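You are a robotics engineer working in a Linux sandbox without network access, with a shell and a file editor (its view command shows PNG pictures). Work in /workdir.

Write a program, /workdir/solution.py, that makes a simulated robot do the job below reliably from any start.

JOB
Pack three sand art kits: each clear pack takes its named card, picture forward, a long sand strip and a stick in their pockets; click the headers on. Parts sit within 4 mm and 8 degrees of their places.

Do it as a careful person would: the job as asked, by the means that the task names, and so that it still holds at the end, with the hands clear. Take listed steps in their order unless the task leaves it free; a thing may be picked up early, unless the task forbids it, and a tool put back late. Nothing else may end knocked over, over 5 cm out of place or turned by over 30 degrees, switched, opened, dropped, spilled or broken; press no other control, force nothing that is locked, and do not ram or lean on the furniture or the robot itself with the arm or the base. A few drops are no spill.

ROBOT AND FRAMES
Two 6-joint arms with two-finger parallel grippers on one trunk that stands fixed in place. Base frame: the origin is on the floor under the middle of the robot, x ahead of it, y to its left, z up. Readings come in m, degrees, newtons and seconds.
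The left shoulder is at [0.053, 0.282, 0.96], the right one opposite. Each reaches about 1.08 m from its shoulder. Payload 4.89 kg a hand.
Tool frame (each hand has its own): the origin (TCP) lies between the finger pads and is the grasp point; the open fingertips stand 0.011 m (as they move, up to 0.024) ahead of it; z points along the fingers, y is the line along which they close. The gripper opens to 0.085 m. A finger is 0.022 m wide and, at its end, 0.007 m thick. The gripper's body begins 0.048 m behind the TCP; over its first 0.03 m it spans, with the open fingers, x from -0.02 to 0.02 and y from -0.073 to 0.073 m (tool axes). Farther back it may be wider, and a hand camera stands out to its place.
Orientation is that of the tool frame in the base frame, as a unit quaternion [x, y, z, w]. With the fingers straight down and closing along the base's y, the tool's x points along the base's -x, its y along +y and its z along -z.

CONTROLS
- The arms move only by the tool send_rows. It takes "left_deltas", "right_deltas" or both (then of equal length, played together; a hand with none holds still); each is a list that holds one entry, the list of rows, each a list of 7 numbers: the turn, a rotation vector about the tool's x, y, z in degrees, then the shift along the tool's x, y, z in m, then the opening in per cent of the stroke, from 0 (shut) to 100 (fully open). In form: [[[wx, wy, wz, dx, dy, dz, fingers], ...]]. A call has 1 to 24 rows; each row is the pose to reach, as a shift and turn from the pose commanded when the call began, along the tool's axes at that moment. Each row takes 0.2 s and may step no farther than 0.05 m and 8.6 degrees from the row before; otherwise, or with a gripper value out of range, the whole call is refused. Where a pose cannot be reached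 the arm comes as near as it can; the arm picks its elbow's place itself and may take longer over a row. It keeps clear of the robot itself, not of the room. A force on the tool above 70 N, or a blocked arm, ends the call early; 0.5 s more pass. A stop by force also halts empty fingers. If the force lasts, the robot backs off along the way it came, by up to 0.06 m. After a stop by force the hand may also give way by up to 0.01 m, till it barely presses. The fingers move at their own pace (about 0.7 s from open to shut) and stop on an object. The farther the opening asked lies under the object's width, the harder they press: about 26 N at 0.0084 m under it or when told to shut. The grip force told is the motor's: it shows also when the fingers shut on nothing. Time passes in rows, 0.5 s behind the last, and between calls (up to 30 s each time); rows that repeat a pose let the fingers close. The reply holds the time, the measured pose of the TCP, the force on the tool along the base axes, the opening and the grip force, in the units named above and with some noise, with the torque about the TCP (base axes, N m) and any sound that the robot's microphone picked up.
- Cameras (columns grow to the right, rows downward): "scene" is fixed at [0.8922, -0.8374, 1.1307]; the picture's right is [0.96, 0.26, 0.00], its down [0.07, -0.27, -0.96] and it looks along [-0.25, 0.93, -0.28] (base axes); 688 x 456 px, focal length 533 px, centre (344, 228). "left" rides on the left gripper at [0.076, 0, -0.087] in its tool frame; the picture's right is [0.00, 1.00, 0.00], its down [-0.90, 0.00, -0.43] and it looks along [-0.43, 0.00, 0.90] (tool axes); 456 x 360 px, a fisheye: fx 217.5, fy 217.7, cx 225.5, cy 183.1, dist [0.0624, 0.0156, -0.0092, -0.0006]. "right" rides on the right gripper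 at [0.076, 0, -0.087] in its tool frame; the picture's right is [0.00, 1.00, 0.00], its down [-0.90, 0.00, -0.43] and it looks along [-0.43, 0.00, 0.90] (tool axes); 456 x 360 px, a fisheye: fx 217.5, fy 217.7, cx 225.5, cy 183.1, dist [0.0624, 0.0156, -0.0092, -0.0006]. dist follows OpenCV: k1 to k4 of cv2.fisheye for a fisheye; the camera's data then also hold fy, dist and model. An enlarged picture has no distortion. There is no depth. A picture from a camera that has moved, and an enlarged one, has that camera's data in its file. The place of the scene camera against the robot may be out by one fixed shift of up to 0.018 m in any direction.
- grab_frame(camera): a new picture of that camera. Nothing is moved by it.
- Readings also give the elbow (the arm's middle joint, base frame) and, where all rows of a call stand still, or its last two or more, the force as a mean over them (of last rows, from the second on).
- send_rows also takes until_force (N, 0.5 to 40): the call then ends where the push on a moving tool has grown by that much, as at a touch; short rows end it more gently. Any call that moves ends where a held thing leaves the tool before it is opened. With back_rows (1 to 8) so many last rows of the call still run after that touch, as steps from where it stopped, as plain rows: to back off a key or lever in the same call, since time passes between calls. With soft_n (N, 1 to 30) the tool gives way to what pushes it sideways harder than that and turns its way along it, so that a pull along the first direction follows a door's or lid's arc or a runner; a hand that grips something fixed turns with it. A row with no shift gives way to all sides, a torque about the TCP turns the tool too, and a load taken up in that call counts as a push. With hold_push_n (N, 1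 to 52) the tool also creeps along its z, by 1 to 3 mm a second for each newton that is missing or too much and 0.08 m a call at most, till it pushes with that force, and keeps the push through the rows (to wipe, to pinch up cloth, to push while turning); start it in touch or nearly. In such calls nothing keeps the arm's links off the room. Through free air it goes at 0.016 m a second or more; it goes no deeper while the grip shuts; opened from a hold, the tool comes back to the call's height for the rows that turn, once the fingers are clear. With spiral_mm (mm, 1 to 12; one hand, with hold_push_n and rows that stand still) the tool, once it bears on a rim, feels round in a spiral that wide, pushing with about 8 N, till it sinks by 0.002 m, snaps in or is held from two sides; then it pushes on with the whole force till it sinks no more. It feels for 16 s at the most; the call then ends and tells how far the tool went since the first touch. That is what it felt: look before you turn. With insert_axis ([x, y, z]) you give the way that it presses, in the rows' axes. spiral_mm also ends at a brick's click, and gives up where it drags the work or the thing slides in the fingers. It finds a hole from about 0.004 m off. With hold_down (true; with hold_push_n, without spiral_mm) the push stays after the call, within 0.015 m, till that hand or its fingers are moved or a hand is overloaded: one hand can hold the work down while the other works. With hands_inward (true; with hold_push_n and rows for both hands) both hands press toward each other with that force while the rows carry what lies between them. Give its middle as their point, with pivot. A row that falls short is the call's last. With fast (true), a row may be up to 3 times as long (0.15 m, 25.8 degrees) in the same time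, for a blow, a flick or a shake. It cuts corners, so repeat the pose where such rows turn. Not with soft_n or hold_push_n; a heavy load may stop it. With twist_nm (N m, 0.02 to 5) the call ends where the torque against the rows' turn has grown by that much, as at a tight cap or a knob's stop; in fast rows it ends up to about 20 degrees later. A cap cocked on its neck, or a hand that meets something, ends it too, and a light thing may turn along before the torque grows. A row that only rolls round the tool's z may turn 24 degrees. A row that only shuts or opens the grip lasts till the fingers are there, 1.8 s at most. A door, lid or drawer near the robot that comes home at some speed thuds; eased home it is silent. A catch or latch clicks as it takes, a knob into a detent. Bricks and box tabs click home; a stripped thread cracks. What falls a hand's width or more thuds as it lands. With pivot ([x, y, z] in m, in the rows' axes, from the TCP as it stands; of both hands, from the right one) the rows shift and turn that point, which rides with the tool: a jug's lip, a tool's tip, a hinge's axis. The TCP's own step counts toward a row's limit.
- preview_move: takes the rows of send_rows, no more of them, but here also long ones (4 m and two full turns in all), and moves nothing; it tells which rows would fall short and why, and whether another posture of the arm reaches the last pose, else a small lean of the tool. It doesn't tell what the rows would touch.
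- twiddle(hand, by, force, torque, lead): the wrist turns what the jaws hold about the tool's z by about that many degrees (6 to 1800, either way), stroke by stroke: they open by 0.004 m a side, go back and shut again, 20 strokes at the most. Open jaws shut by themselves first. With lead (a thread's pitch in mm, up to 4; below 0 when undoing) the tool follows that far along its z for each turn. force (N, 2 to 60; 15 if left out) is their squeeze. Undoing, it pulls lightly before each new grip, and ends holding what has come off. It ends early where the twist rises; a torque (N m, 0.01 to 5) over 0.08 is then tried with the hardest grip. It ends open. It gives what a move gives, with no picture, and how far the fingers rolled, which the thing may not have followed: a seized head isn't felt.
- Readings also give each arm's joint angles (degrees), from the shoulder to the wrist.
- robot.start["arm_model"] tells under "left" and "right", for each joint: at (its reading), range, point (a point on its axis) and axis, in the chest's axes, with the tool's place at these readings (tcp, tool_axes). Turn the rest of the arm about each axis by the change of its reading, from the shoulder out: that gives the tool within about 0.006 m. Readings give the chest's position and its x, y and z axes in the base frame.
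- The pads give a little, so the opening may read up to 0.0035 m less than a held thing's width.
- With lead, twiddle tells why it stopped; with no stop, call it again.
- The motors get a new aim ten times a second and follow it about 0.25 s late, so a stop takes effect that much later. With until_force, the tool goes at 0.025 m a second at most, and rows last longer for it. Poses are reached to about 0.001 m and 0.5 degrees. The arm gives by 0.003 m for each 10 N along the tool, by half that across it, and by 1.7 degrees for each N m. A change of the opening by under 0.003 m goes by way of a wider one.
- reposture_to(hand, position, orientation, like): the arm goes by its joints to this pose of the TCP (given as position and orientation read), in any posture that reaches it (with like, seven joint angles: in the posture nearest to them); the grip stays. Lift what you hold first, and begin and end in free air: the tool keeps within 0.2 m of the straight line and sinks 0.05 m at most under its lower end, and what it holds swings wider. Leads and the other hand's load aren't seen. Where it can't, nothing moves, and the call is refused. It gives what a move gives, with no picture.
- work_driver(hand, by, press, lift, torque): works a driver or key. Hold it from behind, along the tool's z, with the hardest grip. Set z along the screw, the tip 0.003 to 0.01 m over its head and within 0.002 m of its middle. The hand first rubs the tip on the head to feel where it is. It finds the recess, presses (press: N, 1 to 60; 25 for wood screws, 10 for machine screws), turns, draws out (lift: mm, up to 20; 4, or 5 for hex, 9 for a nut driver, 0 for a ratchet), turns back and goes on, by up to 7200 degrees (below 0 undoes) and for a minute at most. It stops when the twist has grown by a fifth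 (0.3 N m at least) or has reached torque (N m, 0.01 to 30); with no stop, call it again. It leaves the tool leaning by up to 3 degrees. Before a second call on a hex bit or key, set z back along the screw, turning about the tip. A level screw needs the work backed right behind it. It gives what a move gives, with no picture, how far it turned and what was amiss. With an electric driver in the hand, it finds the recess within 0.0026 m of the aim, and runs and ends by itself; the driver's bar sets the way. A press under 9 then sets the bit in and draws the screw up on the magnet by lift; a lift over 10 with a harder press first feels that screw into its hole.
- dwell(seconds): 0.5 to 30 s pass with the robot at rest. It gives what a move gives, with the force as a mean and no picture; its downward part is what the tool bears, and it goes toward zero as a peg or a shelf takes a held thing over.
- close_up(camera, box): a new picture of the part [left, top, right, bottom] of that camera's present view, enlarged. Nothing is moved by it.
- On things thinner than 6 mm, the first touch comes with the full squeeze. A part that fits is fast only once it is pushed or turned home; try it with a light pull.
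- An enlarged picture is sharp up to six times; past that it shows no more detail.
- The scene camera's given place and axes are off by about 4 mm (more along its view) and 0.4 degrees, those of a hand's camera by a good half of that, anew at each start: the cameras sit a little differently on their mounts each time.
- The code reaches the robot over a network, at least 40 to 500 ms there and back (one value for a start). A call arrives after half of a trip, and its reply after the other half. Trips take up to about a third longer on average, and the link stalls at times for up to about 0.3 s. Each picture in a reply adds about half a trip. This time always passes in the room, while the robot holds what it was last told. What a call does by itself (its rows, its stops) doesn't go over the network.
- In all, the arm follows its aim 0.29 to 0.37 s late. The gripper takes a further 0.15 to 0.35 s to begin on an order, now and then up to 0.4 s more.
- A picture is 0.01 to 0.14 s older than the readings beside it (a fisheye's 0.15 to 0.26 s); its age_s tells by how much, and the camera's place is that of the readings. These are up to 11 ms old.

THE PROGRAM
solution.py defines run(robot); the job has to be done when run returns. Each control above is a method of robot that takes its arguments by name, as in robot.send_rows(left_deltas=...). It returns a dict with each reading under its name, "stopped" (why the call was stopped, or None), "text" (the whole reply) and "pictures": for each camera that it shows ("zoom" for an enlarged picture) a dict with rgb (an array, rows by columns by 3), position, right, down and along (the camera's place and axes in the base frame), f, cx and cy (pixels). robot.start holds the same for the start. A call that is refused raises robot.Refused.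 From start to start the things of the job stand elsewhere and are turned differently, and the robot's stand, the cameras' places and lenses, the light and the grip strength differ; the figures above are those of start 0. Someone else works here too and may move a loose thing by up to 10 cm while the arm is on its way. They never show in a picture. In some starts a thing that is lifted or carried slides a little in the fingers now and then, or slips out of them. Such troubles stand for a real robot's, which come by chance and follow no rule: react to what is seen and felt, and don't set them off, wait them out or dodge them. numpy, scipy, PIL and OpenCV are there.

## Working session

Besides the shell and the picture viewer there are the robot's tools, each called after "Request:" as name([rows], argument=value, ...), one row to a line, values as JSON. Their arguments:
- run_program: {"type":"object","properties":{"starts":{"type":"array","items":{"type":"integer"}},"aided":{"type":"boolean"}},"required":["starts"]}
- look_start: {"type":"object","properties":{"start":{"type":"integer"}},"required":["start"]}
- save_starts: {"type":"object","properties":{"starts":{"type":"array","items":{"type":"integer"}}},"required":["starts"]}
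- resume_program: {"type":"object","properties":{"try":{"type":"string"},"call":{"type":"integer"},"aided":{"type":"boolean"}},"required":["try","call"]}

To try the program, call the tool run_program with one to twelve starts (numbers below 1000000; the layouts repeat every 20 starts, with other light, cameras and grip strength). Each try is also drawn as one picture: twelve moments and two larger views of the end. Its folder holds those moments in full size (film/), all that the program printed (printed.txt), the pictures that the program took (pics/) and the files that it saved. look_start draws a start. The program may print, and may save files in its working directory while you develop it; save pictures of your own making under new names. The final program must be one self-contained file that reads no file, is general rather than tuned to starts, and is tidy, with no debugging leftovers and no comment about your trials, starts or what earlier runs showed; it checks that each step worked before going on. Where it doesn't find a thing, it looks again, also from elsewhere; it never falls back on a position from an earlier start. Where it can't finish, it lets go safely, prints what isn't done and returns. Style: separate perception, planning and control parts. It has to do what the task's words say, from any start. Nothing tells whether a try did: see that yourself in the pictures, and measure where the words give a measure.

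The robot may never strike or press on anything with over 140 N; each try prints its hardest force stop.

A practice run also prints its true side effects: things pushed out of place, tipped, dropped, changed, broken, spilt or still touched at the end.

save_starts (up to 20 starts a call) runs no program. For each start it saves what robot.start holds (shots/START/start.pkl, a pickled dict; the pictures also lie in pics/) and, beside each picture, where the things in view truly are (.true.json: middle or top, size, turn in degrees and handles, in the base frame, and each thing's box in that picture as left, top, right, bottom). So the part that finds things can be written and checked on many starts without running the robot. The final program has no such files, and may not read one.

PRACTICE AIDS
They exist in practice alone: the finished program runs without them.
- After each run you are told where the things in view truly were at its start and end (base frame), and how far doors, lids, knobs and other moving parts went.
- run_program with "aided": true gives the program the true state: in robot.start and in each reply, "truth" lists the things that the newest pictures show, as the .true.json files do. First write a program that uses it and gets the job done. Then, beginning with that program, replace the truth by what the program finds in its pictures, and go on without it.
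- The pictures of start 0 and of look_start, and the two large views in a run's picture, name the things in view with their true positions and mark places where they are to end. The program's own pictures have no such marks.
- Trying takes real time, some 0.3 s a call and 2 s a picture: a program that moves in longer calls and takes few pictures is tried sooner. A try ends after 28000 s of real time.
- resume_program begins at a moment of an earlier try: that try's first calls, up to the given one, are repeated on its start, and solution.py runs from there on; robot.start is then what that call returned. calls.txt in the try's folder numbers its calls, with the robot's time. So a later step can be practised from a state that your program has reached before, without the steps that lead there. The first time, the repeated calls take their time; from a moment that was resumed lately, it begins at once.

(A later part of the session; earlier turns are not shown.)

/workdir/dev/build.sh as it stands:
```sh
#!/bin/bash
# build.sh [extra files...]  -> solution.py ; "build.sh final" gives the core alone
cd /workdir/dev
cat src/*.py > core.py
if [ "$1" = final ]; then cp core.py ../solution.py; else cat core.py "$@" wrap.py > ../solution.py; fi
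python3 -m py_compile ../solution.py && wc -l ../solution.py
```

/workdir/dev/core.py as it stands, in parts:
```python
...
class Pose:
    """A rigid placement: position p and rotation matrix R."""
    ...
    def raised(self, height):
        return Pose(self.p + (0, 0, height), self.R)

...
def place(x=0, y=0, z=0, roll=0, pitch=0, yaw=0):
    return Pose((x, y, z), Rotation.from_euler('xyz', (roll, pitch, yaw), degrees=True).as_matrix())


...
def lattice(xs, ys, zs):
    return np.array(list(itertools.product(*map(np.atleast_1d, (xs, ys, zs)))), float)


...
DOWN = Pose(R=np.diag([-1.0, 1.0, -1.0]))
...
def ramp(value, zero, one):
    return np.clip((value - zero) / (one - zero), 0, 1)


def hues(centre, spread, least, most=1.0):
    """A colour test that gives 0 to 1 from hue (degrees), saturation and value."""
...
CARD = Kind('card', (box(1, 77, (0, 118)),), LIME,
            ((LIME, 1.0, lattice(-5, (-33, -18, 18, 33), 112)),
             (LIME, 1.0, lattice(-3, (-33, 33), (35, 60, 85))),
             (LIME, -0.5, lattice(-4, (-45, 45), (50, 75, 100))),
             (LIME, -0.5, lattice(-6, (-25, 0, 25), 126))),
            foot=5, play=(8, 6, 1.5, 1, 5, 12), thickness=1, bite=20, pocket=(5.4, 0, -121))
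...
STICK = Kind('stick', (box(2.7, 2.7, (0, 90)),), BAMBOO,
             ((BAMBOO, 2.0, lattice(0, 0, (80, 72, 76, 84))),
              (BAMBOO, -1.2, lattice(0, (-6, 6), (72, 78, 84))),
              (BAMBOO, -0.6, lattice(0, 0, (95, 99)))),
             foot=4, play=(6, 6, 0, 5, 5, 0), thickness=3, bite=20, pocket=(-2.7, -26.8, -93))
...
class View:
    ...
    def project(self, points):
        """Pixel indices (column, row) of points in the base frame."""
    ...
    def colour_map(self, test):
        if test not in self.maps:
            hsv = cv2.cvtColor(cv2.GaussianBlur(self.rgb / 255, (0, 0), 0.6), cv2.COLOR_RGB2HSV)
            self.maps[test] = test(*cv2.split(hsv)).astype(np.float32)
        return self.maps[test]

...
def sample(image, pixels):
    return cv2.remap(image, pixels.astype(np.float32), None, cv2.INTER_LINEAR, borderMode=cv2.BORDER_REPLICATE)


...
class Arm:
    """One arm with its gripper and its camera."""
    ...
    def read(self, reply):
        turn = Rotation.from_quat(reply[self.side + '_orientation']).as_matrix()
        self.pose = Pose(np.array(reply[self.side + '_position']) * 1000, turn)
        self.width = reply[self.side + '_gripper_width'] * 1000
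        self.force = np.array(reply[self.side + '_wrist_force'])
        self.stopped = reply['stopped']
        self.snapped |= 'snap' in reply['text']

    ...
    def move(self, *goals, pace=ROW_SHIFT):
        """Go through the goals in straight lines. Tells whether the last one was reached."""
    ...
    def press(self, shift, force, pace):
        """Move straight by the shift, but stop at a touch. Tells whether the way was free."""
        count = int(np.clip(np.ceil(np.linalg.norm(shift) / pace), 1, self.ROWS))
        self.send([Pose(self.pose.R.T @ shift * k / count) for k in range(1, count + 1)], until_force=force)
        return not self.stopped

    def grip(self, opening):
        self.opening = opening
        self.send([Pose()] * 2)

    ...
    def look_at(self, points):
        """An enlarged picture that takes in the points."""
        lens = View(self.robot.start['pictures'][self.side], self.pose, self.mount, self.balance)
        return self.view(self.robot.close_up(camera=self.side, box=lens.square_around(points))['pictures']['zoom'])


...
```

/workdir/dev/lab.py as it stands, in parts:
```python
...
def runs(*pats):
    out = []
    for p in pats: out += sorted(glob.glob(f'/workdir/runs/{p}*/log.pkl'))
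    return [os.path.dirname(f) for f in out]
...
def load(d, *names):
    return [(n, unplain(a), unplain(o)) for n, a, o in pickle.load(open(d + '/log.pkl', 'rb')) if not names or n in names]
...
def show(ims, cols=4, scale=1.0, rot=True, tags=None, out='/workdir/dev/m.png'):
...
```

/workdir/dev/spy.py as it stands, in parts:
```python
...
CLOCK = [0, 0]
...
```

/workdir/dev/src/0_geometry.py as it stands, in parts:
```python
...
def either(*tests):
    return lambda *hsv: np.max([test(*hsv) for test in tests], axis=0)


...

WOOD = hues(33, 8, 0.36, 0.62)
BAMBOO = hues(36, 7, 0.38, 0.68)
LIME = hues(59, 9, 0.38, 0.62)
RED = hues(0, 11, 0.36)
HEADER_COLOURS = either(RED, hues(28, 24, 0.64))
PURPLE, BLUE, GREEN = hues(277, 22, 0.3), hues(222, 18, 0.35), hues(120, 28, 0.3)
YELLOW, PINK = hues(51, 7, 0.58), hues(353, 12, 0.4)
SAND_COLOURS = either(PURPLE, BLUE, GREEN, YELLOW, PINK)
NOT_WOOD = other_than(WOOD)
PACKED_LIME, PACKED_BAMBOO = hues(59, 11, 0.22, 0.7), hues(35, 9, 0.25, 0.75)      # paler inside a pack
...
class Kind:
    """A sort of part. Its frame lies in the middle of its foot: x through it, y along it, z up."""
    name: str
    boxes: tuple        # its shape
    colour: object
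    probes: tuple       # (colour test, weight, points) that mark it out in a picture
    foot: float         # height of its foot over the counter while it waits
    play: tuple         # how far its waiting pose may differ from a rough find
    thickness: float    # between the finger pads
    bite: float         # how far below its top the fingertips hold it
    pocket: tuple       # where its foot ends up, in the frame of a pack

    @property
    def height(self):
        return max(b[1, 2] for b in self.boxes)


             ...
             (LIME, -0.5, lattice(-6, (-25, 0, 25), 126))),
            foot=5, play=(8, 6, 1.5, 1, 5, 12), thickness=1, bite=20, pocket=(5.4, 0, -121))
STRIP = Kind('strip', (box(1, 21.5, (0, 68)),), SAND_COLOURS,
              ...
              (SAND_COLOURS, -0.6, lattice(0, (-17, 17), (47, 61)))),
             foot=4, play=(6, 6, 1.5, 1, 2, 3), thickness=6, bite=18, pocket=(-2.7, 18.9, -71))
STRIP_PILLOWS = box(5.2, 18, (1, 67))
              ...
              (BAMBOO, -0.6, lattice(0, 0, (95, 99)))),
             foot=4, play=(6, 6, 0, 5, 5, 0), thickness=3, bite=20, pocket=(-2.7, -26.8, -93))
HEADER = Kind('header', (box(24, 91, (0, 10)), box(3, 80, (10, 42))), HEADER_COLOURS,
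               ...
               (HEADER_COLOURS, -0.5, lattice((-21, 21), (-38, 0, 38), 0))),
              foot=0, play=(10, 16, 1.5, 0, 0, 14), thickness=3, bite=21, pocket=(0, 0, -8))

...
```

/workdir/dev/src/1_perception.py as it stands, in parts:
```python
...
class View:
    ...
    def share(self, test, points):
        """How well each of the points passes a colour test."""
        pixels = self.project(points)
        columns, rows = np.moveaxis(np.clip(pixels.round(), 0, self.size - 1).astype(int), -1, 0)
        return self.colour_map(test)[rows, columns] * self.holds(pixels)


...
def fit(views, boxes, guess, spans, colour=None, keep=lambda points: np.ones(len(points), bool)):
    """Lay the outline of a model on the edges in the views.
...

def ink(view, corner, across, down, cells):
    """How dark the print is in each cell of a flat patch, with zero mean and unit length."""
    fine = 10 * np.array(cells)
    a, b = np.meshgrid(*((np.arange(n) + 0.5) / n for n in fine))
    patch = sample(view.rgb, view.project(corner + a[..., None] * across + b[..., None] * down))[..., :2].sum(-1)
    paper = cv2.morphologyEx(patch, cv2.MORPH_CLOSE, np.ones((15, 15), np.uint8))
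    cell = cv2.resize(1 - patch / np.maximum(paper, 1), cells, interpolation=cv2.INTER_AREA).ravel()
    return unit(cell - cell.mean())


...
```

Request:
resume_program(try="019_start100", call=82, aided=true)

```text
start 100: the program ran to its end; ended at 218 s after 39 calls; force stops 4, the hardest at 96 N; side effects: kit card fish on the floor; kit packs is still touched; picture: runs/020_start100/film.png
truly, at the start (base frame, m): fish card middle [0.759, 0.42, 0.824], turned -90.0 degrees; car card middle [0.815, 0.342, 0.824], turned -90.0 degrees; deer card middle [0.703, 0.498, 0.824], turned -90.0 degrees; long sand strip middle [0.702, -0.095, 0.798], turned -90.0 degrees; long bamboo stick middle [0.704, -0.139, 0.809], turned -90.0 degrees; long sand strip middle [0.762, -0.095, 0.798], turned -90.0 degrees; long bamboo stick middle [0.764, -0.139, 0.809], turned -90.0 degrees; long sand strip middle [0.822, -0.095, 0.798], turned -90.0 degrees; long bamboo stick middle [0.824, -0.139, 0.809], turned -90.0 degrees; red header middle [0.881, -0.175, 0.781], turned -116.0 degrees; red header middle [0.893, -0.309, 0.781], turned 95.0 degrees; red header middle [0.756, -0.225, 0.781], turned 57.0 degrees; clear triple pack middle [0.756, 0.115, 0.829], turned -90.0 degrees; small usb plug middle [0.846, 0.077, 0.763], turned -30.0 degrees
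truly, at the end (base frame, m): fish card middle [0.769, 0.191, 0.001], turned -85.0 degrees; car card middle [0.815, 0.342, 0.824], turned -90.0 degrees; deer card middle [0.703, 0.498, 0.824], turned -90.0 degrees; long sand strip middle [0.702, -0.095, 0.798], turned -90.0 degrees; long bamboo stick middle [0.704, -0.139, 0.809], turned -90.0 degrees; long sand strip middle [0.762, -0.095, 0.798], turned -90.0 degrees; long bamboo stick middle [0.764, -0.139, 0.809], turned -90.0 degrees; long sand strip middle [0.822, -0.095, 0.798], turned -90.0 degrees; long bamboo stick middle [0.824, -0.139, 0.809], turned -90.0 degrees; red header middle [0.881, -0.175, 0.781], turned -116.0 degrees; red header middle [0.893, -0.309, 0.781], turned 95.0 degrees; red header middle [0.756, -0.225, 0.781], turned 57.0 degrees; clear triple pack middle [0.755, 0.114, 0.829], turned -90.0 degrees; small usb plug middle [0.846, 0.077, 0.763], turned -30.0 degrees; usb lead middle [0.953, 0.133, 0.762]; large usb plug middle [0.955, 0.304, 0.763], turned -90.0 degrees
{'name': 'fish card', 'centre': [0.659, 0.233, 0.761], 'size': [0.077, 0.001, 0.118], 'yaw': -91.0, 'tilt': 90, 'foot_top_z': [0.76, 0.761]}
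touch [6.57800000e+02 2.33200000e+02 7.70900000e+02 1.79997708e+02
 2.29159896e-01 1.78854118e+02] [ 1.2 -0.2  1.5] 85.1
grip [658.2 233.1 774.9] [-0.9  2.1  8.6] 75.7
up [657.3 232.4 781.1] [0.6 0.6 0. ] 75.7
up [655.8 232.7 809.6] [-0.1  0.2  0.1] 75.7
{'name': 'fish card', 'centre': [0.657, 0.233, 0.795], 'size': [0.077, 0.001, 0.118], 'yaw': -91.0, 'tilt': 90, 'foot_top_z': [0.795, 0.796]}
{'name': 'fish card', 'centre': [0.67, 0.233, 0.955], 'size': [0.077, 0.001, 0.118], 'yaw': -91.0, 'tilt': 150, 'foot_top_z': [0.903, 1.007]} 75.7
{'name': 'fish card', 'centre': [0.769, 0.191, 0.001], 'size': [0.077, 0.001, 0.118], 'yaw': -85.0, 'tilt': 90, 'foot_top_z': [0.0, 0.001]}
touch [ 777.3         193.6         903.          179.75266826    2.30419812
 -175.19014632] [-1.3  1.   1.6] 85.2
grip [778.3 193.1 908.4] [-0.3 -0.6  0.2] 73.5
up [778.7 193.  909.4] [-0.2 -0.5  0.2] 73.5
up [777.7 191.9 941.7] [-0.1  0.4 -0.3] 73.5
{'name': 'fish card', 'centre': [0.769, 0.191, 0.001], 'size': [0.077, 0.001, 0.118], 'yaw': -85.0, 'tilt': 90, 'foot_top_z': [0.0, 0.001]}
{'name': 'fish card', 'centre': [0.769, 0.191, 0.001], 'size': [0.077, 0.001, 0.118], 'yaw': -85.0, 'tilt': 90, 'foot_top_z': [0.0, 0.001]}
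touch [ 781.4         200.7         894.9         173.4424405     2.24901926
 -174.84553233] [-1.7 -1.7  4. ] 85.5
grip [781.5 203.6 901.2] [-4.3  4.6 15. ] 71.8
up [780.4 202.2 905. ] [ 0.  -0.2  0.2] 68.3
up [781.2 201.1 934.7] [-0.3 -0.1 -0.7] 68.3
{'name': 'fish card', 'centre': [0.769, 0.191, 0.001], 'size': [0.077, 0.001, 0.118], 'yaw': -85.0, 'tilt': 90, 'foot_top_z': [0.0, 0.001]}
{'name': 'fish card', 'centre': [0.769, 0.191, 0.001], 'size': [0.077, 0.001, 0.118], 'yaw': -85.0, 'tilt': 90, 'foot_top_z': [0.0, 0.001]}
```

```bash
cd /workdir/runs/020_start100; cut -c1-200 said.txt | head; tail -n +83 calls.txt | head -24 | tr '\n' ';'; ls film pics | tr '\n' ' '
```

```text
157     ! left [ 668.9  214.6 1064.4] 85.1 taken
169     ! left [657.8 233.2 770.9] 85.1 stopped in row 8 (left hand): the force on the tool changed by as much as was asked; the commanded pose now lies on the row's line
182     ! left [660.6 233.  955.7] 67.2 heard: thud | stopped in row 5 (left hand): the held thing left the tool; the commanded pose is now the measured one
182     short left [660.6 233.  955.7 179.7  40.  178.9] [659. 233. 776. 180.   0. 179.]
183     ! left [661.1 232.8 955.5] 85.2 heard: thud
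189     ! left [774.1 193.1 902.8] 85.7 stops so far: 1, the hardest at 79 N | stopped in row 10 (left hand): the force on the tool passed its limit at 79 N (the readings
189     short left [ 774.1  193.1  902.8  179.7    1.2 -175.1] [ 769.  191.  776. -180.    0. -175.]
191     ! left [777.5 193.4 902.7] 85.7 stops so far: 2, the hardest at 86 N | stopped in row 6 (left hand): the force on the tool passed its limit at 86 N (the readings 
191     short left [ 777.5  193.4  902.7  179.8    2.2 -175.1] [ 769.  191.  776. -180.    0. -175.]
192     ! left [777.3 193.6 903. ] 85.2 stops so far: 2, the hardest at 86 N | stopped in row 4 (left hand): the force on the tool changed by as much as was asked; the co
83 157.3 s grab_frame;84 160.4 s send_rows;85 161.8 s send_rows;86 163.1 s send_rows;87 164.4 s send_rows;88 165.6 s send_rows;89 166.9 s send_rows;90 169.2 s send_rows;91 171.6 s send_rows;92 171.7 s grab_frame;93 173.8 s send_rows;94 175.7 s send_rows;95 175.8 s grab_frame;96 179.9 s send_rows;97 180.1 s grab_frame;98 181.8 s send_rows;99 183.2 s send_rows;100 185.7 s send_rows;101 185.9 s grab_frame;102 188.7 s send_rows;103 190.7 s send_rows;104 192.1 s send_rows;105 195.4 s send_rows;106 195.6 s grab_frame;film: 00_0s.png 01_18s.png 02_38s.png 03_54s.png 04_72s.png 05_86s.png 06_105s.png 07_120s.png 08_147s.png 09_166s.png 10_197s.png 11_218s.png  pics: 104_left.json 104_left.png 105_left.json 105_left.png 115_left.json 115_left.png 119_left.json 119_left.png 121_left.json 121_left.png 126_left.json 126_left.png 131_left.json 131_left.png 135_left.json 135_left.png 137_left.json 137_left.png 143_left.json 143_left.png 146_left.json 146_left.png 148_left.json 148_left.png 
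```

View /workdir/runs/020_start100/film.png

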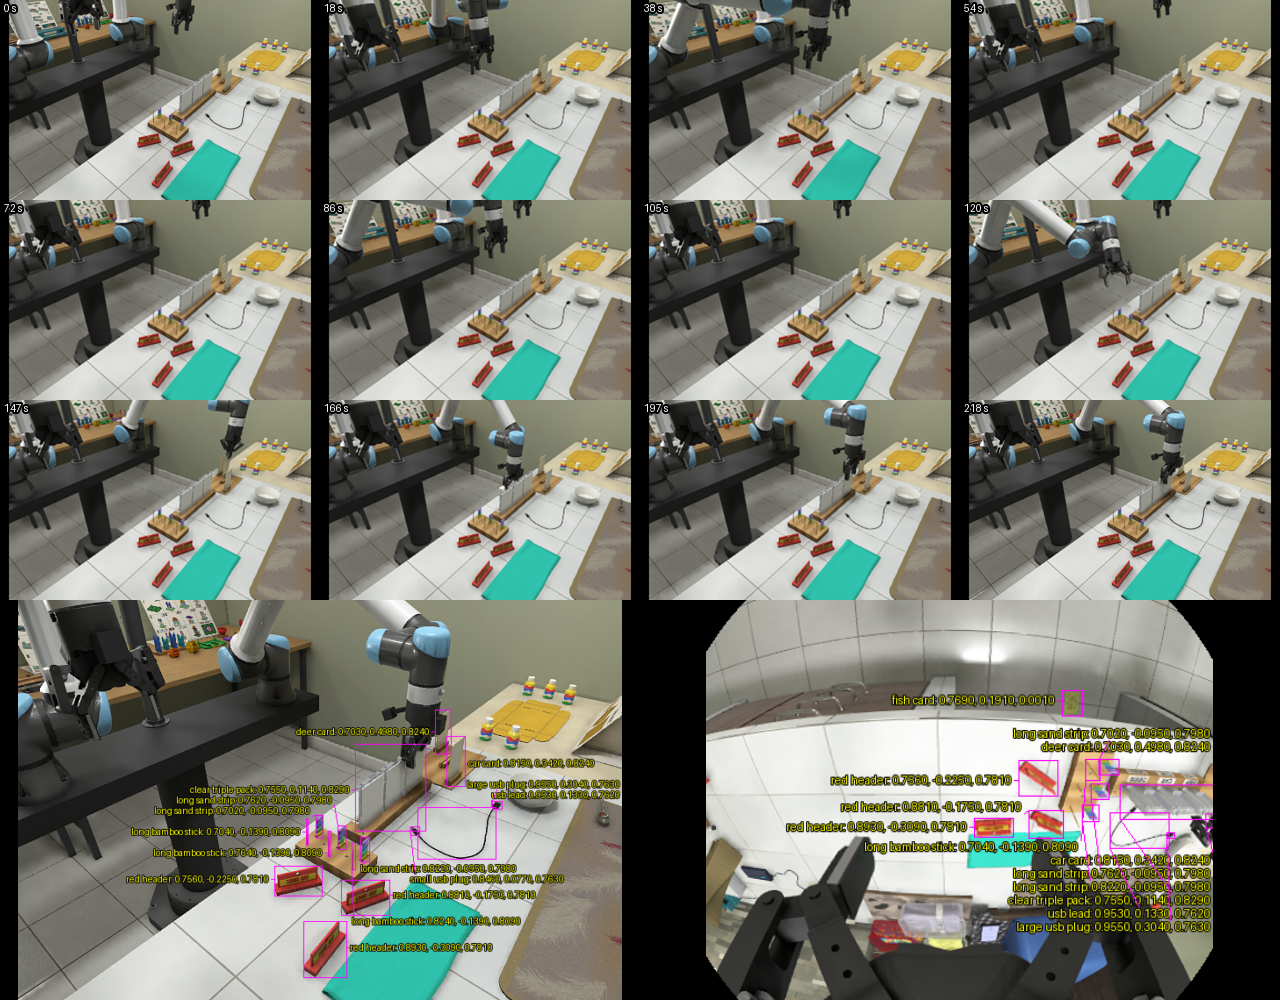

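```bash
cd /workdir; cat > dev/exp1.py <<'E'
np.set_printoptions(precision=1, suppress=True)
def run(robot):
    arm = Arm(robot, 'left')
    def truth(name='fish'):
        T = [t for t in robot.grab_frame(camera=arm.side)['truth'] if name in t['name']]
        return T[0] if T else None
    safe = place(862, 235, 760, yaw=80) @ DOWN
    for n, (force, shut) in enumerate(((3, 73), (3, 73), (3, 68), (8, 73), (8, 68), (3, 0))):
        T = truth()
        if not T or abs(T['centre'][2] - 0.761) > 0.002 or (n and T['centre'][0] < 0.84): print(T); return
        c = np.array(T['centre']) * 1000
        yaw = (T['yaw'] - 90 + 60) % 180 - 60
        g = place(*c[:2], 760, yaw=yaw) @ DOWN
        arm.opening = 85
        arm.move(Pose((*c[:2], arm.pose.p[2]), g.R), g.raised(18))
        arm.press(np.array((0, 0, -12.)), force, 1.0)
        t = arm.pose.p[2]
        arm.grip(shut)
        print(force, shut, 'touch', round(t, 1), 'grip', round(arm.pose.p[2], 1), arm.force, arm.width, end=' ')
        arm.look_at(arm.pose @ lattice((-14, 14), (25, 56), (-8, 20)))
        arm.move(arm.pose.raised(15), pace=5)
        t0 = CLOCK[0]
        if n == 0: arm.move(g.raised(200), safe.raised(200))
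        ok = arm.move(safe.raised(90))
        for k in range(3):
            ok = ok and arm.move(safe.raised(90) @ place(pitch=-45), safe.raised(90) @ place(pitch=20), safe.raised(90))
        print(ok, round(CLOCK[0] - t0), arm.width)
        if arm.width > 74:
            arm.move(safe.raised(22)); arm.press(np.array((0, 0, -12.)), 3, 1.5); arm.grip(85)
        arm.move(safe.raised(100))
E
cat >> dev/spy.py <<'E'
_init = Arm.__init__
def _with_lens(self, robot, side):
    if side not in robot.start['pictures']:
        robot.start['pictures'][side] = robot.grab_frame(camera=side)['pictures'][side]
    _init(self, robot, side)
Arm.__init__ = _with_lens
E
dev/build.sh spy.py exp1.py
```

```text
1262 ../solution.py
```

Request:
resume_program(try="019_start100", call=82, aided=true)

```text
start 100: the program ran to its end; ended at 201 s after 19 calls; force stops 0; side effects: none; picture: runs/021_start100/film.png
truly, at the start (base frame, m): fish card middle [0.759, 0.42, 0.824], turned -90.0 degrees; car card middle [0.815, 0.342, 0.824], turned -90.0 degrees; deer card middle [0.703, 0.498, 0.824], turned -90.0 degrees; long sand strip middle [0.702, -0.095, 0.798], turned -90.0 degrees; long bamboo stick middle [0.704, -0.139, 0.809], turned -90.0 degrees; long sand strip middle [0.762, -0.095, 0.798], turned -90.0 degrees; long bamboo stick middle [0.764, -0.139, 0.809], turned -90.0 degrees; long sand strip middle [0.822, -0.095, 0.798], turned -90.0 degrees; long bamboo stick middle [0.824, -0.139, 0.809], turned -90.0 degrees; red header middle [0.881, -0.175, 0.781], turned -116.0 degrees; red header middle [0.893, -0.309, 0.781], turned 95.0 degrees; red header middle [0.756, -0.225, 0.781], turned 57.0 degrees; clear triple pack middle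 [0.756, 0.115, 0.829], turned -90.0 degrees; small usb plug middle [0.846, 0.077, 0.763], turned -30.0 degrees
truly, at the end (base frame, m): fish card middle [0.863, 0.235, 0.763], turned -10.0 degrees; car card middle [0.815, 0.342, 0.824], turned -90.0 degrees; deer card middle [0.703, 0.498, 0.824], turned -90.0 degrees; long sand strip middle [0.702, -0.095, 0.798], turned -90.0 degrees; long bamboo stick middle [0.704, -0.139, 0.809], turned -90.0 degrees; long sand strip middle [0.762, -0.095, 0.798], turned -90.0 degrees; long bamboo stick middle [0.764, -0.139, 0.809], turned -90.0 degrees; long sand strip middle [0.822, -0.095, 0.798], turned -90.0 degrees; long bamboo stick middle [0.824, -0.139, 0.809], turned -90.0 degrees; red header middle [0.881, -0.175, 0.781], turned -116.0 degrees; red header middle [0.893, -0.309, 0.781], turned 95.0 degrees; red header middle [0.756, -0.225, 0.781], turned 57.0 degrees; large usb plug middle [0.955, 0.304, 0.763], turned -90.0 degrees; clear triple pack middle [0.756, 0.115, 0.829], turned -90.0 degrees; usb lead middle [0.953, 0.133, 0.762]; small usb plug middle [0.846, 0.077, 0.763], turned -30.0 degrees
3 73 touch 771.0 grip 774.1 [-1.8 -1.3  8.1] 76.5 True 27 76.5
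{'name': 'fish card', 'centre': [0.863, 0.235, 0.763], 'size': [0.077, 0.001, 0.118], 'yaw': -10.0, 'tilt': 90, 'foot_top_z': [0.76, 0.766]}
```

```bash
cd /workdir; cat > /tmp/a.py <<'E'
exec(open('/workdir/dev/lab.py').read())
F=[(d,a) for d in runs('019') for n,a,o in load(d,'fallen')]
ims=[];tags=[]
for d,a in F:
    kind,target,views,T=a[:4]
    if kind is CARD and T['tilt']==90:
        c=np.array(T['centre'])*1000
        P=place(*c,yaw=T['yaw'])@lattice(range(-34,35,8),range(-54,55,8),0)
        out=[]
        for v in views:
            hsv=cv2.cvtColor(cv2.GaussianBlur(v.rgb/255,(0,0),0.6),cv2.COLOR_RGB2HSV)
            s=sample(hsv,v.project(P)[None])[0]
            y=(v.rgb[...,:2].mean(-1)-v.rgb[...,2])/v.rgb.max(-1).clip(1)
            bg=y[(hsv[...,1]<0.2)&(hsv[...,2]>0.45)]
            yy=sample(cv2.GaussianBlur(y,(0,0),0.6).astype(np.float32),v.project(P)[None])[0]
            out.append(f"h{np.percentile(s[:,0],[10,50,90]).round()} s{np.percentile(s[:,1],[10,50,90]).round(2)} bg{np.percentile(bg,[10,30,50]).round(2)}")
        if np.median(s[:,1])<0.3: print(d[-3:],' | '.join(out))
def thin(h,s,v):
    chroma=s*v
    return ramp(cv2.morphologyEx(chroma,cv2.MORPH_TOPHAT,cv2.getStructuringElement(cv2.MORPH_ELLIPSE,(13,13))),0.03,0.12)*hues(36,9,0.3,0.7)(h,s,v)
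for d,a in F:
    kind,target,views,T=a[:4]
    if kind is STICK and len(ims)<24 and (T['foot_top_z'][0]>0.77 or len(ims)<6 or d.endswith('103')):
        for v in views: ims.append(cv2.resize((v.colour_map(thin)*255).astype(np.uint8),(228,228),interpolation=cv2.INTER_AREA))
show(ims,cols=6)
E
python3 /tmp/a.py
```

```text
100 h[38. 43. 47.] s[0.04 0.04 0.06] bg[-0.03 -0.01  0.  ] | h[40. 46. 50.] s[0.06 0.07 0.08] bg[-0.02 -0.01  0.01] | h[42. 47. 50.] s[0.07 0.07 0.08] bg[-0.03 -0.01  0.  ]
101 h[38. 41. 44.] s[0.06 0.06 0.07] bg[-0.02 -0.01  0.01] | h[43. 47. 50.] s[0.08 0.08 0.09] bg[-0.01 -0.    0.01] | h[43. 47. 49.] s[0.07 0.08 0.09] bg[-0.02 -0.01  0.01]
103 h[40. 44. 47.] s[0.06 0.06 0.07] bg[-0.02 -0.    0.01] | h[41. 46. 49.] s[0.06 0.07 0.09] bg[-0.02  0.01  0.03] | h[44. 47. 50.] s[0.08 0.1  0.11] bg[-0.02  0.    0.01]
107 h[32. 37. 43.] s[0.03 0.04 0.04] bg[-0.04 -0.03 -0.01] | h[38. 48. 55.] s[0.04 0.05 0.06] bg[-0.04 -0.02 -0.  ] | h[44. 51. 56.] s[0.05 0.06 0.07] bg[-0.04 -0.03 -0.01]
113 h[40. 44. 48.] s[0.04 0.04 0.05] bg[-0.02 -0.01  0.  ] | h[39. 44. 47.] s[0.05 0.07 0.09] bg[-0.02 -0.    0.01] | h[43. 47. 49.] s[0.09 0.1  0.11] bg[-0.02 -0.01  0.  ]
```

View /workdir/dev/m.png

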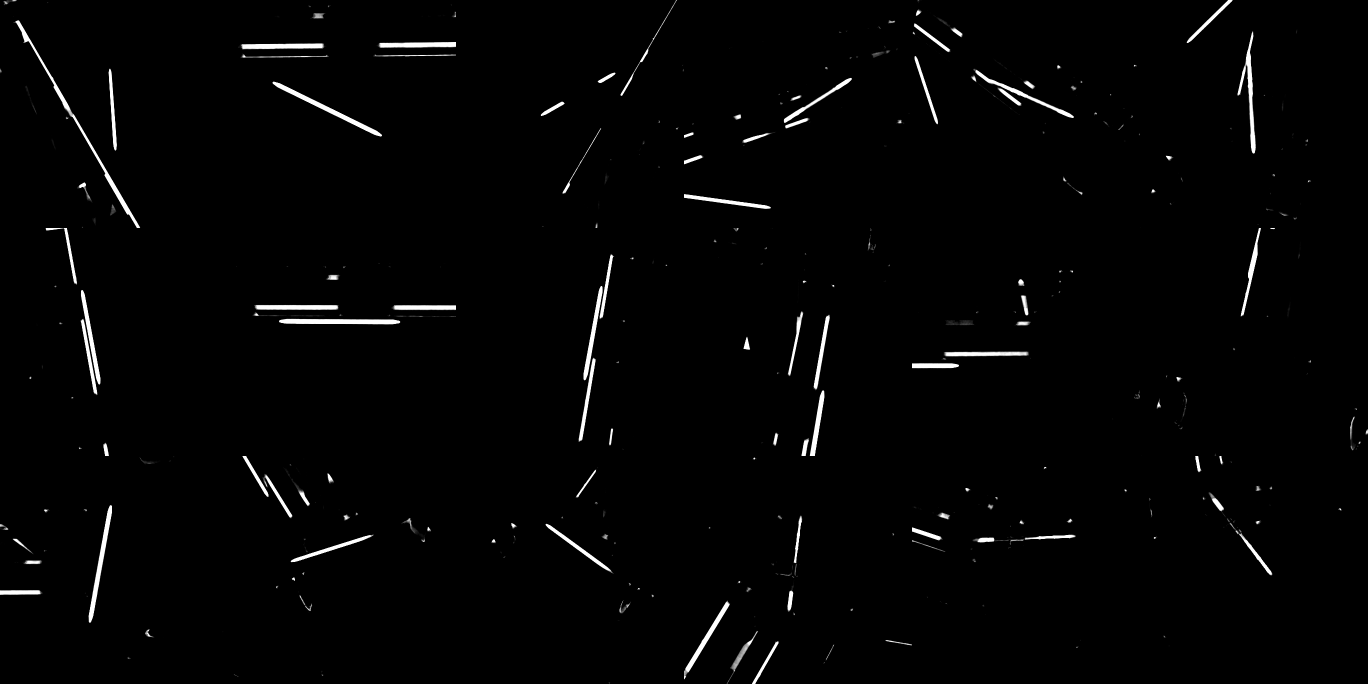

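```bash
cd /workdir; cp -r dev/src dev/src_v1; python3 - <<'E'
import re
p='dev/src/0_geometry.py'; s=open(p).read()
s=s.replace('''WOOD = hues(33, 8, 0.36, 0.62)
''','''def cream(hue, saturation, value):
    """The back of a card: a shade warmer than the white around it."""
    warmth = saturation * np.cos(np.radians(hue - 47))
    white = np.percentile(np.append(warmth[(saturation < 0.2) & (value > 0.4)], 0), 25)
    return ramp(warmth - white, 0.025, 0.05) * ramp(saturation, 0.3, 0.2) * ramp(value, 0.2, 0.3)


def sliver(hue, saturation, value):
    """A thin line of bamboo, even against wood."""
    ridge = cv2.morphologyEx(saturation * value, cv2.MORPH_TOPHAT, cv2.getStructuringElement(cv2.MORPH_ELLIPSE, (13, 13)))
    return ramp(ridge, 0.02, 0.08) * hues(36, 9, 0.3, 0.7)(hue, saturation, value)


WOOD = hues(33, 8, 0.36, 0.62)
''')
s=s.replace('''NOT_WOOD = other''','''EITHER_FACE = either(LIME, cream)
NOT_WOOD = other''')
s=s.replace('''    foot: float         # height''','''    marks: tuple        # the same for a part that has fallen
    rest: float         # its pitch when it lies on the counter
    foot: float         # height''')
s=s.replace('''            foot=5, play''','''            ((EITHER_FACE, 1.0, lattice(0, (0, -34, -17, 17, 34), (59, 5, 23, 41, 77, 95, 113))),
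             (EITHER_FACE, -0.5, lattice(0, (-44, 44), range(5, 114, 18))),
             (EITHER_FACE, -0.5, lattice(0, range(-34, 35, 17), (-6, 124)))),
            rest=90, foot=5, play''')
s=s.replace('''             foot=4, play=(6, 6, 1.5, 1, 2, 3)''','''             (*((colour, 0.2, lattice(0, (0, -6, 6), (z, z - 3, z + 3)))
                for colour, z in ((GREEN, 34), (PURPLE, 61), (BLUE, 47.5), (YELLOW, 20.5), (PINK, 7))),
              (SAND_COLOURS, -0.5, lattice(0, (-14, 14), range(7, 62, 9)))),
             rest=90, foot=4, play=(6, 6, 1.5, 1, 2, 3)''')
s=s.replace('''             foot=4, play=(6, 6, 0, 5, 5, 0)''','''             ((sliver, 1.0, lattice(0, 0, range(3, 88, 4))),
              (sliver, -0.3, lattice(0, 0, (-8, -4, 94, 98)))),
             rest=90, foot=4, play=(6, 6, 0, 5, 5, 0)''')
s=s.replace('''              foot=0, play''','''              ((HEADER_COLOURS, 0.5, lattice(0, range(-36, 37, 12), (21, 14, 28))),
               (RED, 0.25, lattice(0, (-36, -24, -12, 12, 24, 36), (34, 39))),
               (RED, 0.25, lattice((-10, 10), range(-42, 43, 14), (2, 8))),
               (HEADER_COLOURS, -0.5, lattice(0, (-50, 50), (22, 30, 38))),
               (HEADER_COLOURS, -0.5, lattice(0, range(-36, 37, 12), (48, -14)))),
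              rest=108, foot=0, play''')
open(p,'w').write(s)
p='dev/src/1_perception.py'; s=open(p).read()
s=s.replace('''def ink(view''','''def tumbled(kind, count, rng):
    """Turns that a fallen part may have: most lie at rest, some lean."""
    def mostly_none(spread):
        return rng.uniform(-spread, spread, count) * (rng.random(count) < 0.4)
    angles = np.c_[rng.uniform(0, 360, count), kind.rest + mostly_none(90), mostly_none(90)]
    return Rotation.from_euler('ZYZ', angles, degrees=True)


def spot_fallen(views, kind, centre, reach, least=0.55):
    """Rough poses, best first, of the parts of a kind that lie or lean in any way about the centre."""
    rng, middle, spacing = np.random.default_rng(0), np.array((0, 0, kind.height / 2)), 2 if kind is STICK else 3
    sides = np.arange(-reach, reach, spacing)
    spots = centre + lattice(sides, sides, np.arange(0, 75, spacing))
    spots = spots[sum(view.share(kind.marks[0][0], spots) for view in views) > 0.6 * len(views)]
    if not len(spots):
        return []

    def scores(places, turns):
        axes = turns.as_matrix().transpose(0, 2, 1)
        return sum(weight * view.share(test, places[:, None] + (points - middle) @ axes).mean(1)
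                   for view in views for test, weight, points in kind.marks) / len(views)

    places, turns = rng.choice(spots, 20000), tumbled(kind, 20000, rng)
    best = np.argsort(-scores(places, turns))[:150]
    for step in np.geomspace(6, 0.3, 14):       # each guess climbs on by itself
        parents = np.repeat(best, 30)
        jolts = step * rng.normal(size=(len(parents), 6)) * rng.random((len(parents), 1))
        jolts[::30] = 0
        places, turns = places[parents] + jolts[:, :3], Rotation.from_rotvec(2 * jolts[:, 3:], degrees=True) * turns[parents]
        score = scores(places, turns)
        best = 30 * np.arange(len(best)) + score.reshape(-1, 30).argmax(1)
    found = []
    for k in sorted(best, key=lambda k: -score[k]):
        if score[k] > least and all(np.linalg.norm(places[k] - pose @ middle) > 15 for pose in found):
            found.append(Pose(places[k], turns[k].as_matrix()) @ Pose(-middle))
            found[-1].score = score[k]
    return found


def measure_fallen(views, kind, rough):
    """The exact pose of a fallen part near a rough find; None if the views do not bear it out."""
    spans = (3, 3, 3, 4, 4, 0) if kind is STICK else (4, 4, 4, 5, 8, 8)
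    seen, support = fit(views, kind.boxes, rough, spans, EITHER_FACE if kind is CARD else kind.colour)
    seen.support = support
    return seen


def ink(view''',1)
open(p,'w').write(s)
E
cat > dev/tf.py <<'E'
exec(open('/workdir/dev/lab.py').read())
import time
F=[(d,a) for d in runs('019') for n,a,o in load(d,'fallen')]
ims=[];tags=[]
for d,a in F:
    kind,target,views,T=a[:4]
    if not views or kind.name not in sys.argv: continue
    c=np.array(T['centre'])*1000; t0=time.time()
    found=spot_fallen(views,kind,np.r_[target[:2],760],45,0.3)
    txt=''
    for r in found[:2]:
        m=measure_fallen(views,kind,r); mid=(0,0,kind.height/2)
        txt+=f" | {r.score:.2f} {m.support:.2f} {(r@mid-c).round(0)} {(m@mid-c).round(1)} tilt {np.degrees(np.arccos(m.R[2,2])):.0f} yaw {(np.degrees(np.arctan2(m.R[1,1],m.R[0,1]))-T['yaw']+90)%180-90:.0f}"
    print(d[-3:],kind.name,T['tilt'],f'{time.time()-t0:.1f}s',txt)
E
python3 dev/tf.py card strip stick header
```

```text
100 card 90 3.4s  | 0.85 0.94 [-5.  1.  1.] [-0.3 -0.8 -0.5] tilt 90 yaw 0 | 0.67 0.53 [20.  1.  1.] [23.1 -0.7 -0.7] tilt 90 yaw 0
100 card 34 2.9s  | 0.86 0.90 [-0. -0.  5.] [0.3 0.4 0.6] tilt 146 yaw 1 | 0.64 0.68 [  6.   3. -12.] [ 0.8  0.8 -3.3] tilt 34 yaw 3
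100 card 90 2.8s  | 0.91 1.00 [0. 1. 2.] [0.2 0.2 0.2] tilt 90 yaw 0 | 0.73 0.64 [ 4.  3. 18.] [0.1 1.1 8.9] tilt 90 yaw 0
100 strip 90 2.6s  | 1.00 0.80 [ 0.  1. -5.] [-0.5  1.  -2.4] tilt 93 yaw -0 | 0.79 0.64 [-6. -3. 10.] [-2.  -1.2  3. ] tilt 95 yaw -2
100 strip 92 0.0s 
100 stick 90 1.4s  | 0.85 0.80 [ 0. -1. -1.] [ 0.2 -0.7  0.3] tilt 91 yaw 1 | 0.71 0.65 [41. 32. 24.] [41.  33.1 23.9] tilt 89 yaw 27
100 stick 90 1.5s  | 0.94 0.76 [-1.  2. -2.] [-1.6  3.7 -0.9] tilt 89 yaw 0 | 0.83 0.70 [  3. -14.  -3.] [  2.5 -13.5  -1. ] tilt 91 yaw 35
100 stick 90 1.5s  | 0.90 0.77 [-3. -0. -1.] [-0.9 -0.5 -1.9] tilt 90 yaw -1 | 0.70 0.62 [-18.  -1.  -2.] [-17.7  -0.9  -1.9] tilt 90 yaw -1
100 header 108 3.8s  | 0.98 0.94 [ 3. -0. -3.] [ 0.6 -0.2 -1.7] tilt 108 yaw 0 | 0.90 0.41 [-2. -5. 12.] [-2.1 -1.   4.6] tilt 110 yaw 0
101 card 90 2.7s  | 0.97 1.00 [-1.  2. -3.] [-0.1  0.1 -1.7] tilt 90 yaw 0 | 0.81 0.92 [-1.  1. 13.] [-0.2  0.1 -1.1] tilt 89 yaw 0
101 card 90 3.0s  | 0.84 1.00 [-4. -2. -1.] [-0.2  0.6 -1.8] tilt 90 yaw -1 | 0.68 0.45 [ 4.  5. 14.] [0.8 1.8 6.5] tilt 80 yaw -1
101 strip 15 2.6s  | 0.87 0.51 [-0.  2. -5.] [-0.5  0.7 -1.2] tilt 15 yaw 1
101 strip 28 2.8s  | 0.84 0.58 [-1. -1. -6.] [-0.2 -0.7 -2.2] tilt 28 yaw 2 | 0.33 0.29 [ 3. -2. 11.] [0.3 3.  8.9] tilt 17 yaw -3
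101 stick 90 1.4s  | 1.00 0.77 [-1. -0. -1.] [-0.2 -0.3  0.6] tilt 90 yaw 0 | 0.82 0.71 [14.  3. -1.] [14.5  2.2  0.3] tilt 90 yaw 0
101 stick 90 1.4s  | 1.00 0.86 [ 1. -0. -1.] [ 3.4 -1.1 -1.6] tilt 90 yaw -0 | 0.83 0.75 [-13.   4.  -0.] [-12.4   3.7  -1.7] tilt 90 yaw -0
103 card 90 2.8s  | 0.97 0.83 [-1. -2.  2.] [-0.5  0.1  1.6] tilt 90 yaw 0 | 0.82 0.60 [ 1.  1. 17.] [0.2 0.6 5.8] tilt 86 yaw 0
103 card 92 2.8s  | 0.68 0.30 [-2. -4. 24.] [ 0.9 -2.7 21.5] tilt 69 yaw 5 | 0.67 0.62 [-30.  30.  -5.] [-26.5  29.5  -7.6] tilt 90 yaw 7
103 strip 16 2.5s  | 0.85 0.49 [-1. -0. -3.] [0.1 0.4 2.1] tilt 17 yaw 0
103 stick 90 1.5s  | 1.00 0.60 [-0. -1.  1.] [ 0.8 -1.1 -0.6] tilt 92 yaw -0 | 0.77 0.34 [ 1. 21. 25.] [ 2.  20.3 26.2] tilt 27 yaw 8
103 stick 3 1.4s  | 0.80 0.59 [-23.  39. -58.] [-22.8  40.6 -57.2] tilt 88 yaw 22 | 0.79 0.51 [-23.  24. -60.] [-23.1  24.8 -60.9] tilt 72 yaw 23
103 stick 90 1.5s  | 1.00 0.84 [-1. -0.  3.] [ 0.5 -1.2  3. ] tilt 89 yaw 0 | 0.78 0.71 [14. -4.  5.] [13.7 -3.6  3.3] tilt 92 yaw 0
103 header 108 3.6s  | 0.99 0.56 [-1. -1.  2.] [ 0.6 -0.7  1.2] tilt 101 yaw 0 | 0.80 0.41 [ 0.  7. 18.] [ 3.   5.3 22.3] tilt 130 yaw -0
107 card 90 2.6s  | 0.86 0.98 [-5.  0. -6.] [-0.8  0.5 -1. ] tilt 90 yaw -0 | 0.73 0.95 [ 2. -1.  9.] [-0.8  0.4 -0.7] tilt 90 yaw -0
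107 card 90 2.7s  | 0.84 0.96 [1. 1. 3.] [-0.5  0.5 -0.2] tilt 90 yaw -1 | 0.68 0.39 [ 4. -0. 20.] [ 4.  -0.7  9.7] tilt 90 yaw -0
107 strip 90 2.7s  | 1.00 0.76 [ 0. -2. -3.] [-0.1 -1.4 -1.5] tilt 86 yaw -0
107 stick 90 1.4s  | 0.88 0.73 [ 1. -0. -1.] [-0.3  0.3 -3.8] tilt 89 yaw 1 | 0.68 0.61 [ 11. -19.  -2.] [ 10.7 -19.1  -3.1] tilt 92 yaw 0
107 stick 89 1.4s  | 1.00 0.86 [-0.  1. -2.] [ 0.2  0.9 -3.3] tilt 91 yaw -1 | 0.80 0.72 [16.  0. -3.] [15.7 -0.3 -3.1] tilt 89 yaw -0
107 header 108 3.8s  | 0.97 0.91 [ 1. -3. -3.] [ 0.2  0.5 -2.4] tilt 108 yaw 0 | 0.85 0.55 [-4. -1. 12.] [-0.1 -0.2 -0.8] tilt 111 yaw 0
113 card 90 2.6s  | 0.99 0.96 [3. 1. 4.] [ 0.4 -0.2  1.7] tilt 90 yaw -0 | 0.86 0.64 [ 1.  1. 19.] [0.4 0.2 7.6] tilt 94 yaw -1
113 strip 90 2.4s  | 0.99 0.77 [ 2. -2. -3.] [ 0.1  1.  -2.1] tilt 91 yaw -0
113 strip 90 2.5s  | 0.85 0.47 [ 1. -0.  3.] [ 0.8 -1.   2.9] tilt 85 yaw 35
113 stick 85 1.5s  | 1.00 0.84 [1. 1. 3.] [ 0.6 -0.5  3.5] tilt 93 yaw -4 | 0.81 0.68 [ -3. -13.   3.] [ -2.8 -12.8   2.8] tilt 94 yaw -4
113 stick 90 1.5s  | 0.91 0.79 [-1.  1. -1.] [-1.1  1.8 -2.7] tilt 91 yaw -0 | 0.79 0.65 [-7. 15. -0.] [-6.9 15.4 -2.5] tilt 90 yaw -0
116 card 79 2.9s  | 0.91 0.93 [-0.  1.  2.] [-0.1  0.2  0.8] tilt 101 yaw -1 | 0.67 0.53 [  2.  -1. -15.] [ 1.   0.3 -7.3] tilt 97 yaw -3
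116 card 79 2.6s  | 0.80 0.75 [-1.  1. -1.] [-0.4  0.2  0.5] tilt 101 yaw 0 | 0.69 0.44 [-2.  2. 16.] [-1.8  1.1  6.6] tilt 85 yaw 1
116 card 106 2.7s  | 0.85 0.76 [-1.  1.  4.] [-0.3  0.4  3.3] tilt 107 yaw 0 | 0.70 0.51 [15. -1. 12.] [14.6  0.2  7.2] tilt 75 yaw 1
116 strip 90 2.5s  | 1.00 0.69 [-1.  0.  1.] [-1.4  0.2  2.5] tilt 90 yaw -0
116 strip 90 2.5s  | 0.95 0.67 [-0.  2.  6.] [-0.6  1.8  1.8] tilt 86 yaw -1
116 stick 90 1.8s  | 1.00 0.90 [ 0. -1.  1.] [-0.  -0.9  0.8] tilt 90 yaw -0 | 0.81 0.74 [ 1. 17.  1.] [ 0.9 16.6  0.8] tilt 90 yaw -0
116 stick 90 1.5s  | 0.84 0.75 [ 1. -3.  2.] [ 1.4 -1.5  2. ] tilt 90 yaw 0 | 0.64 0.57 [ 11. -25.   3.] [ 12.7 -28.3   2.4] tilt 91 yaw 0
```

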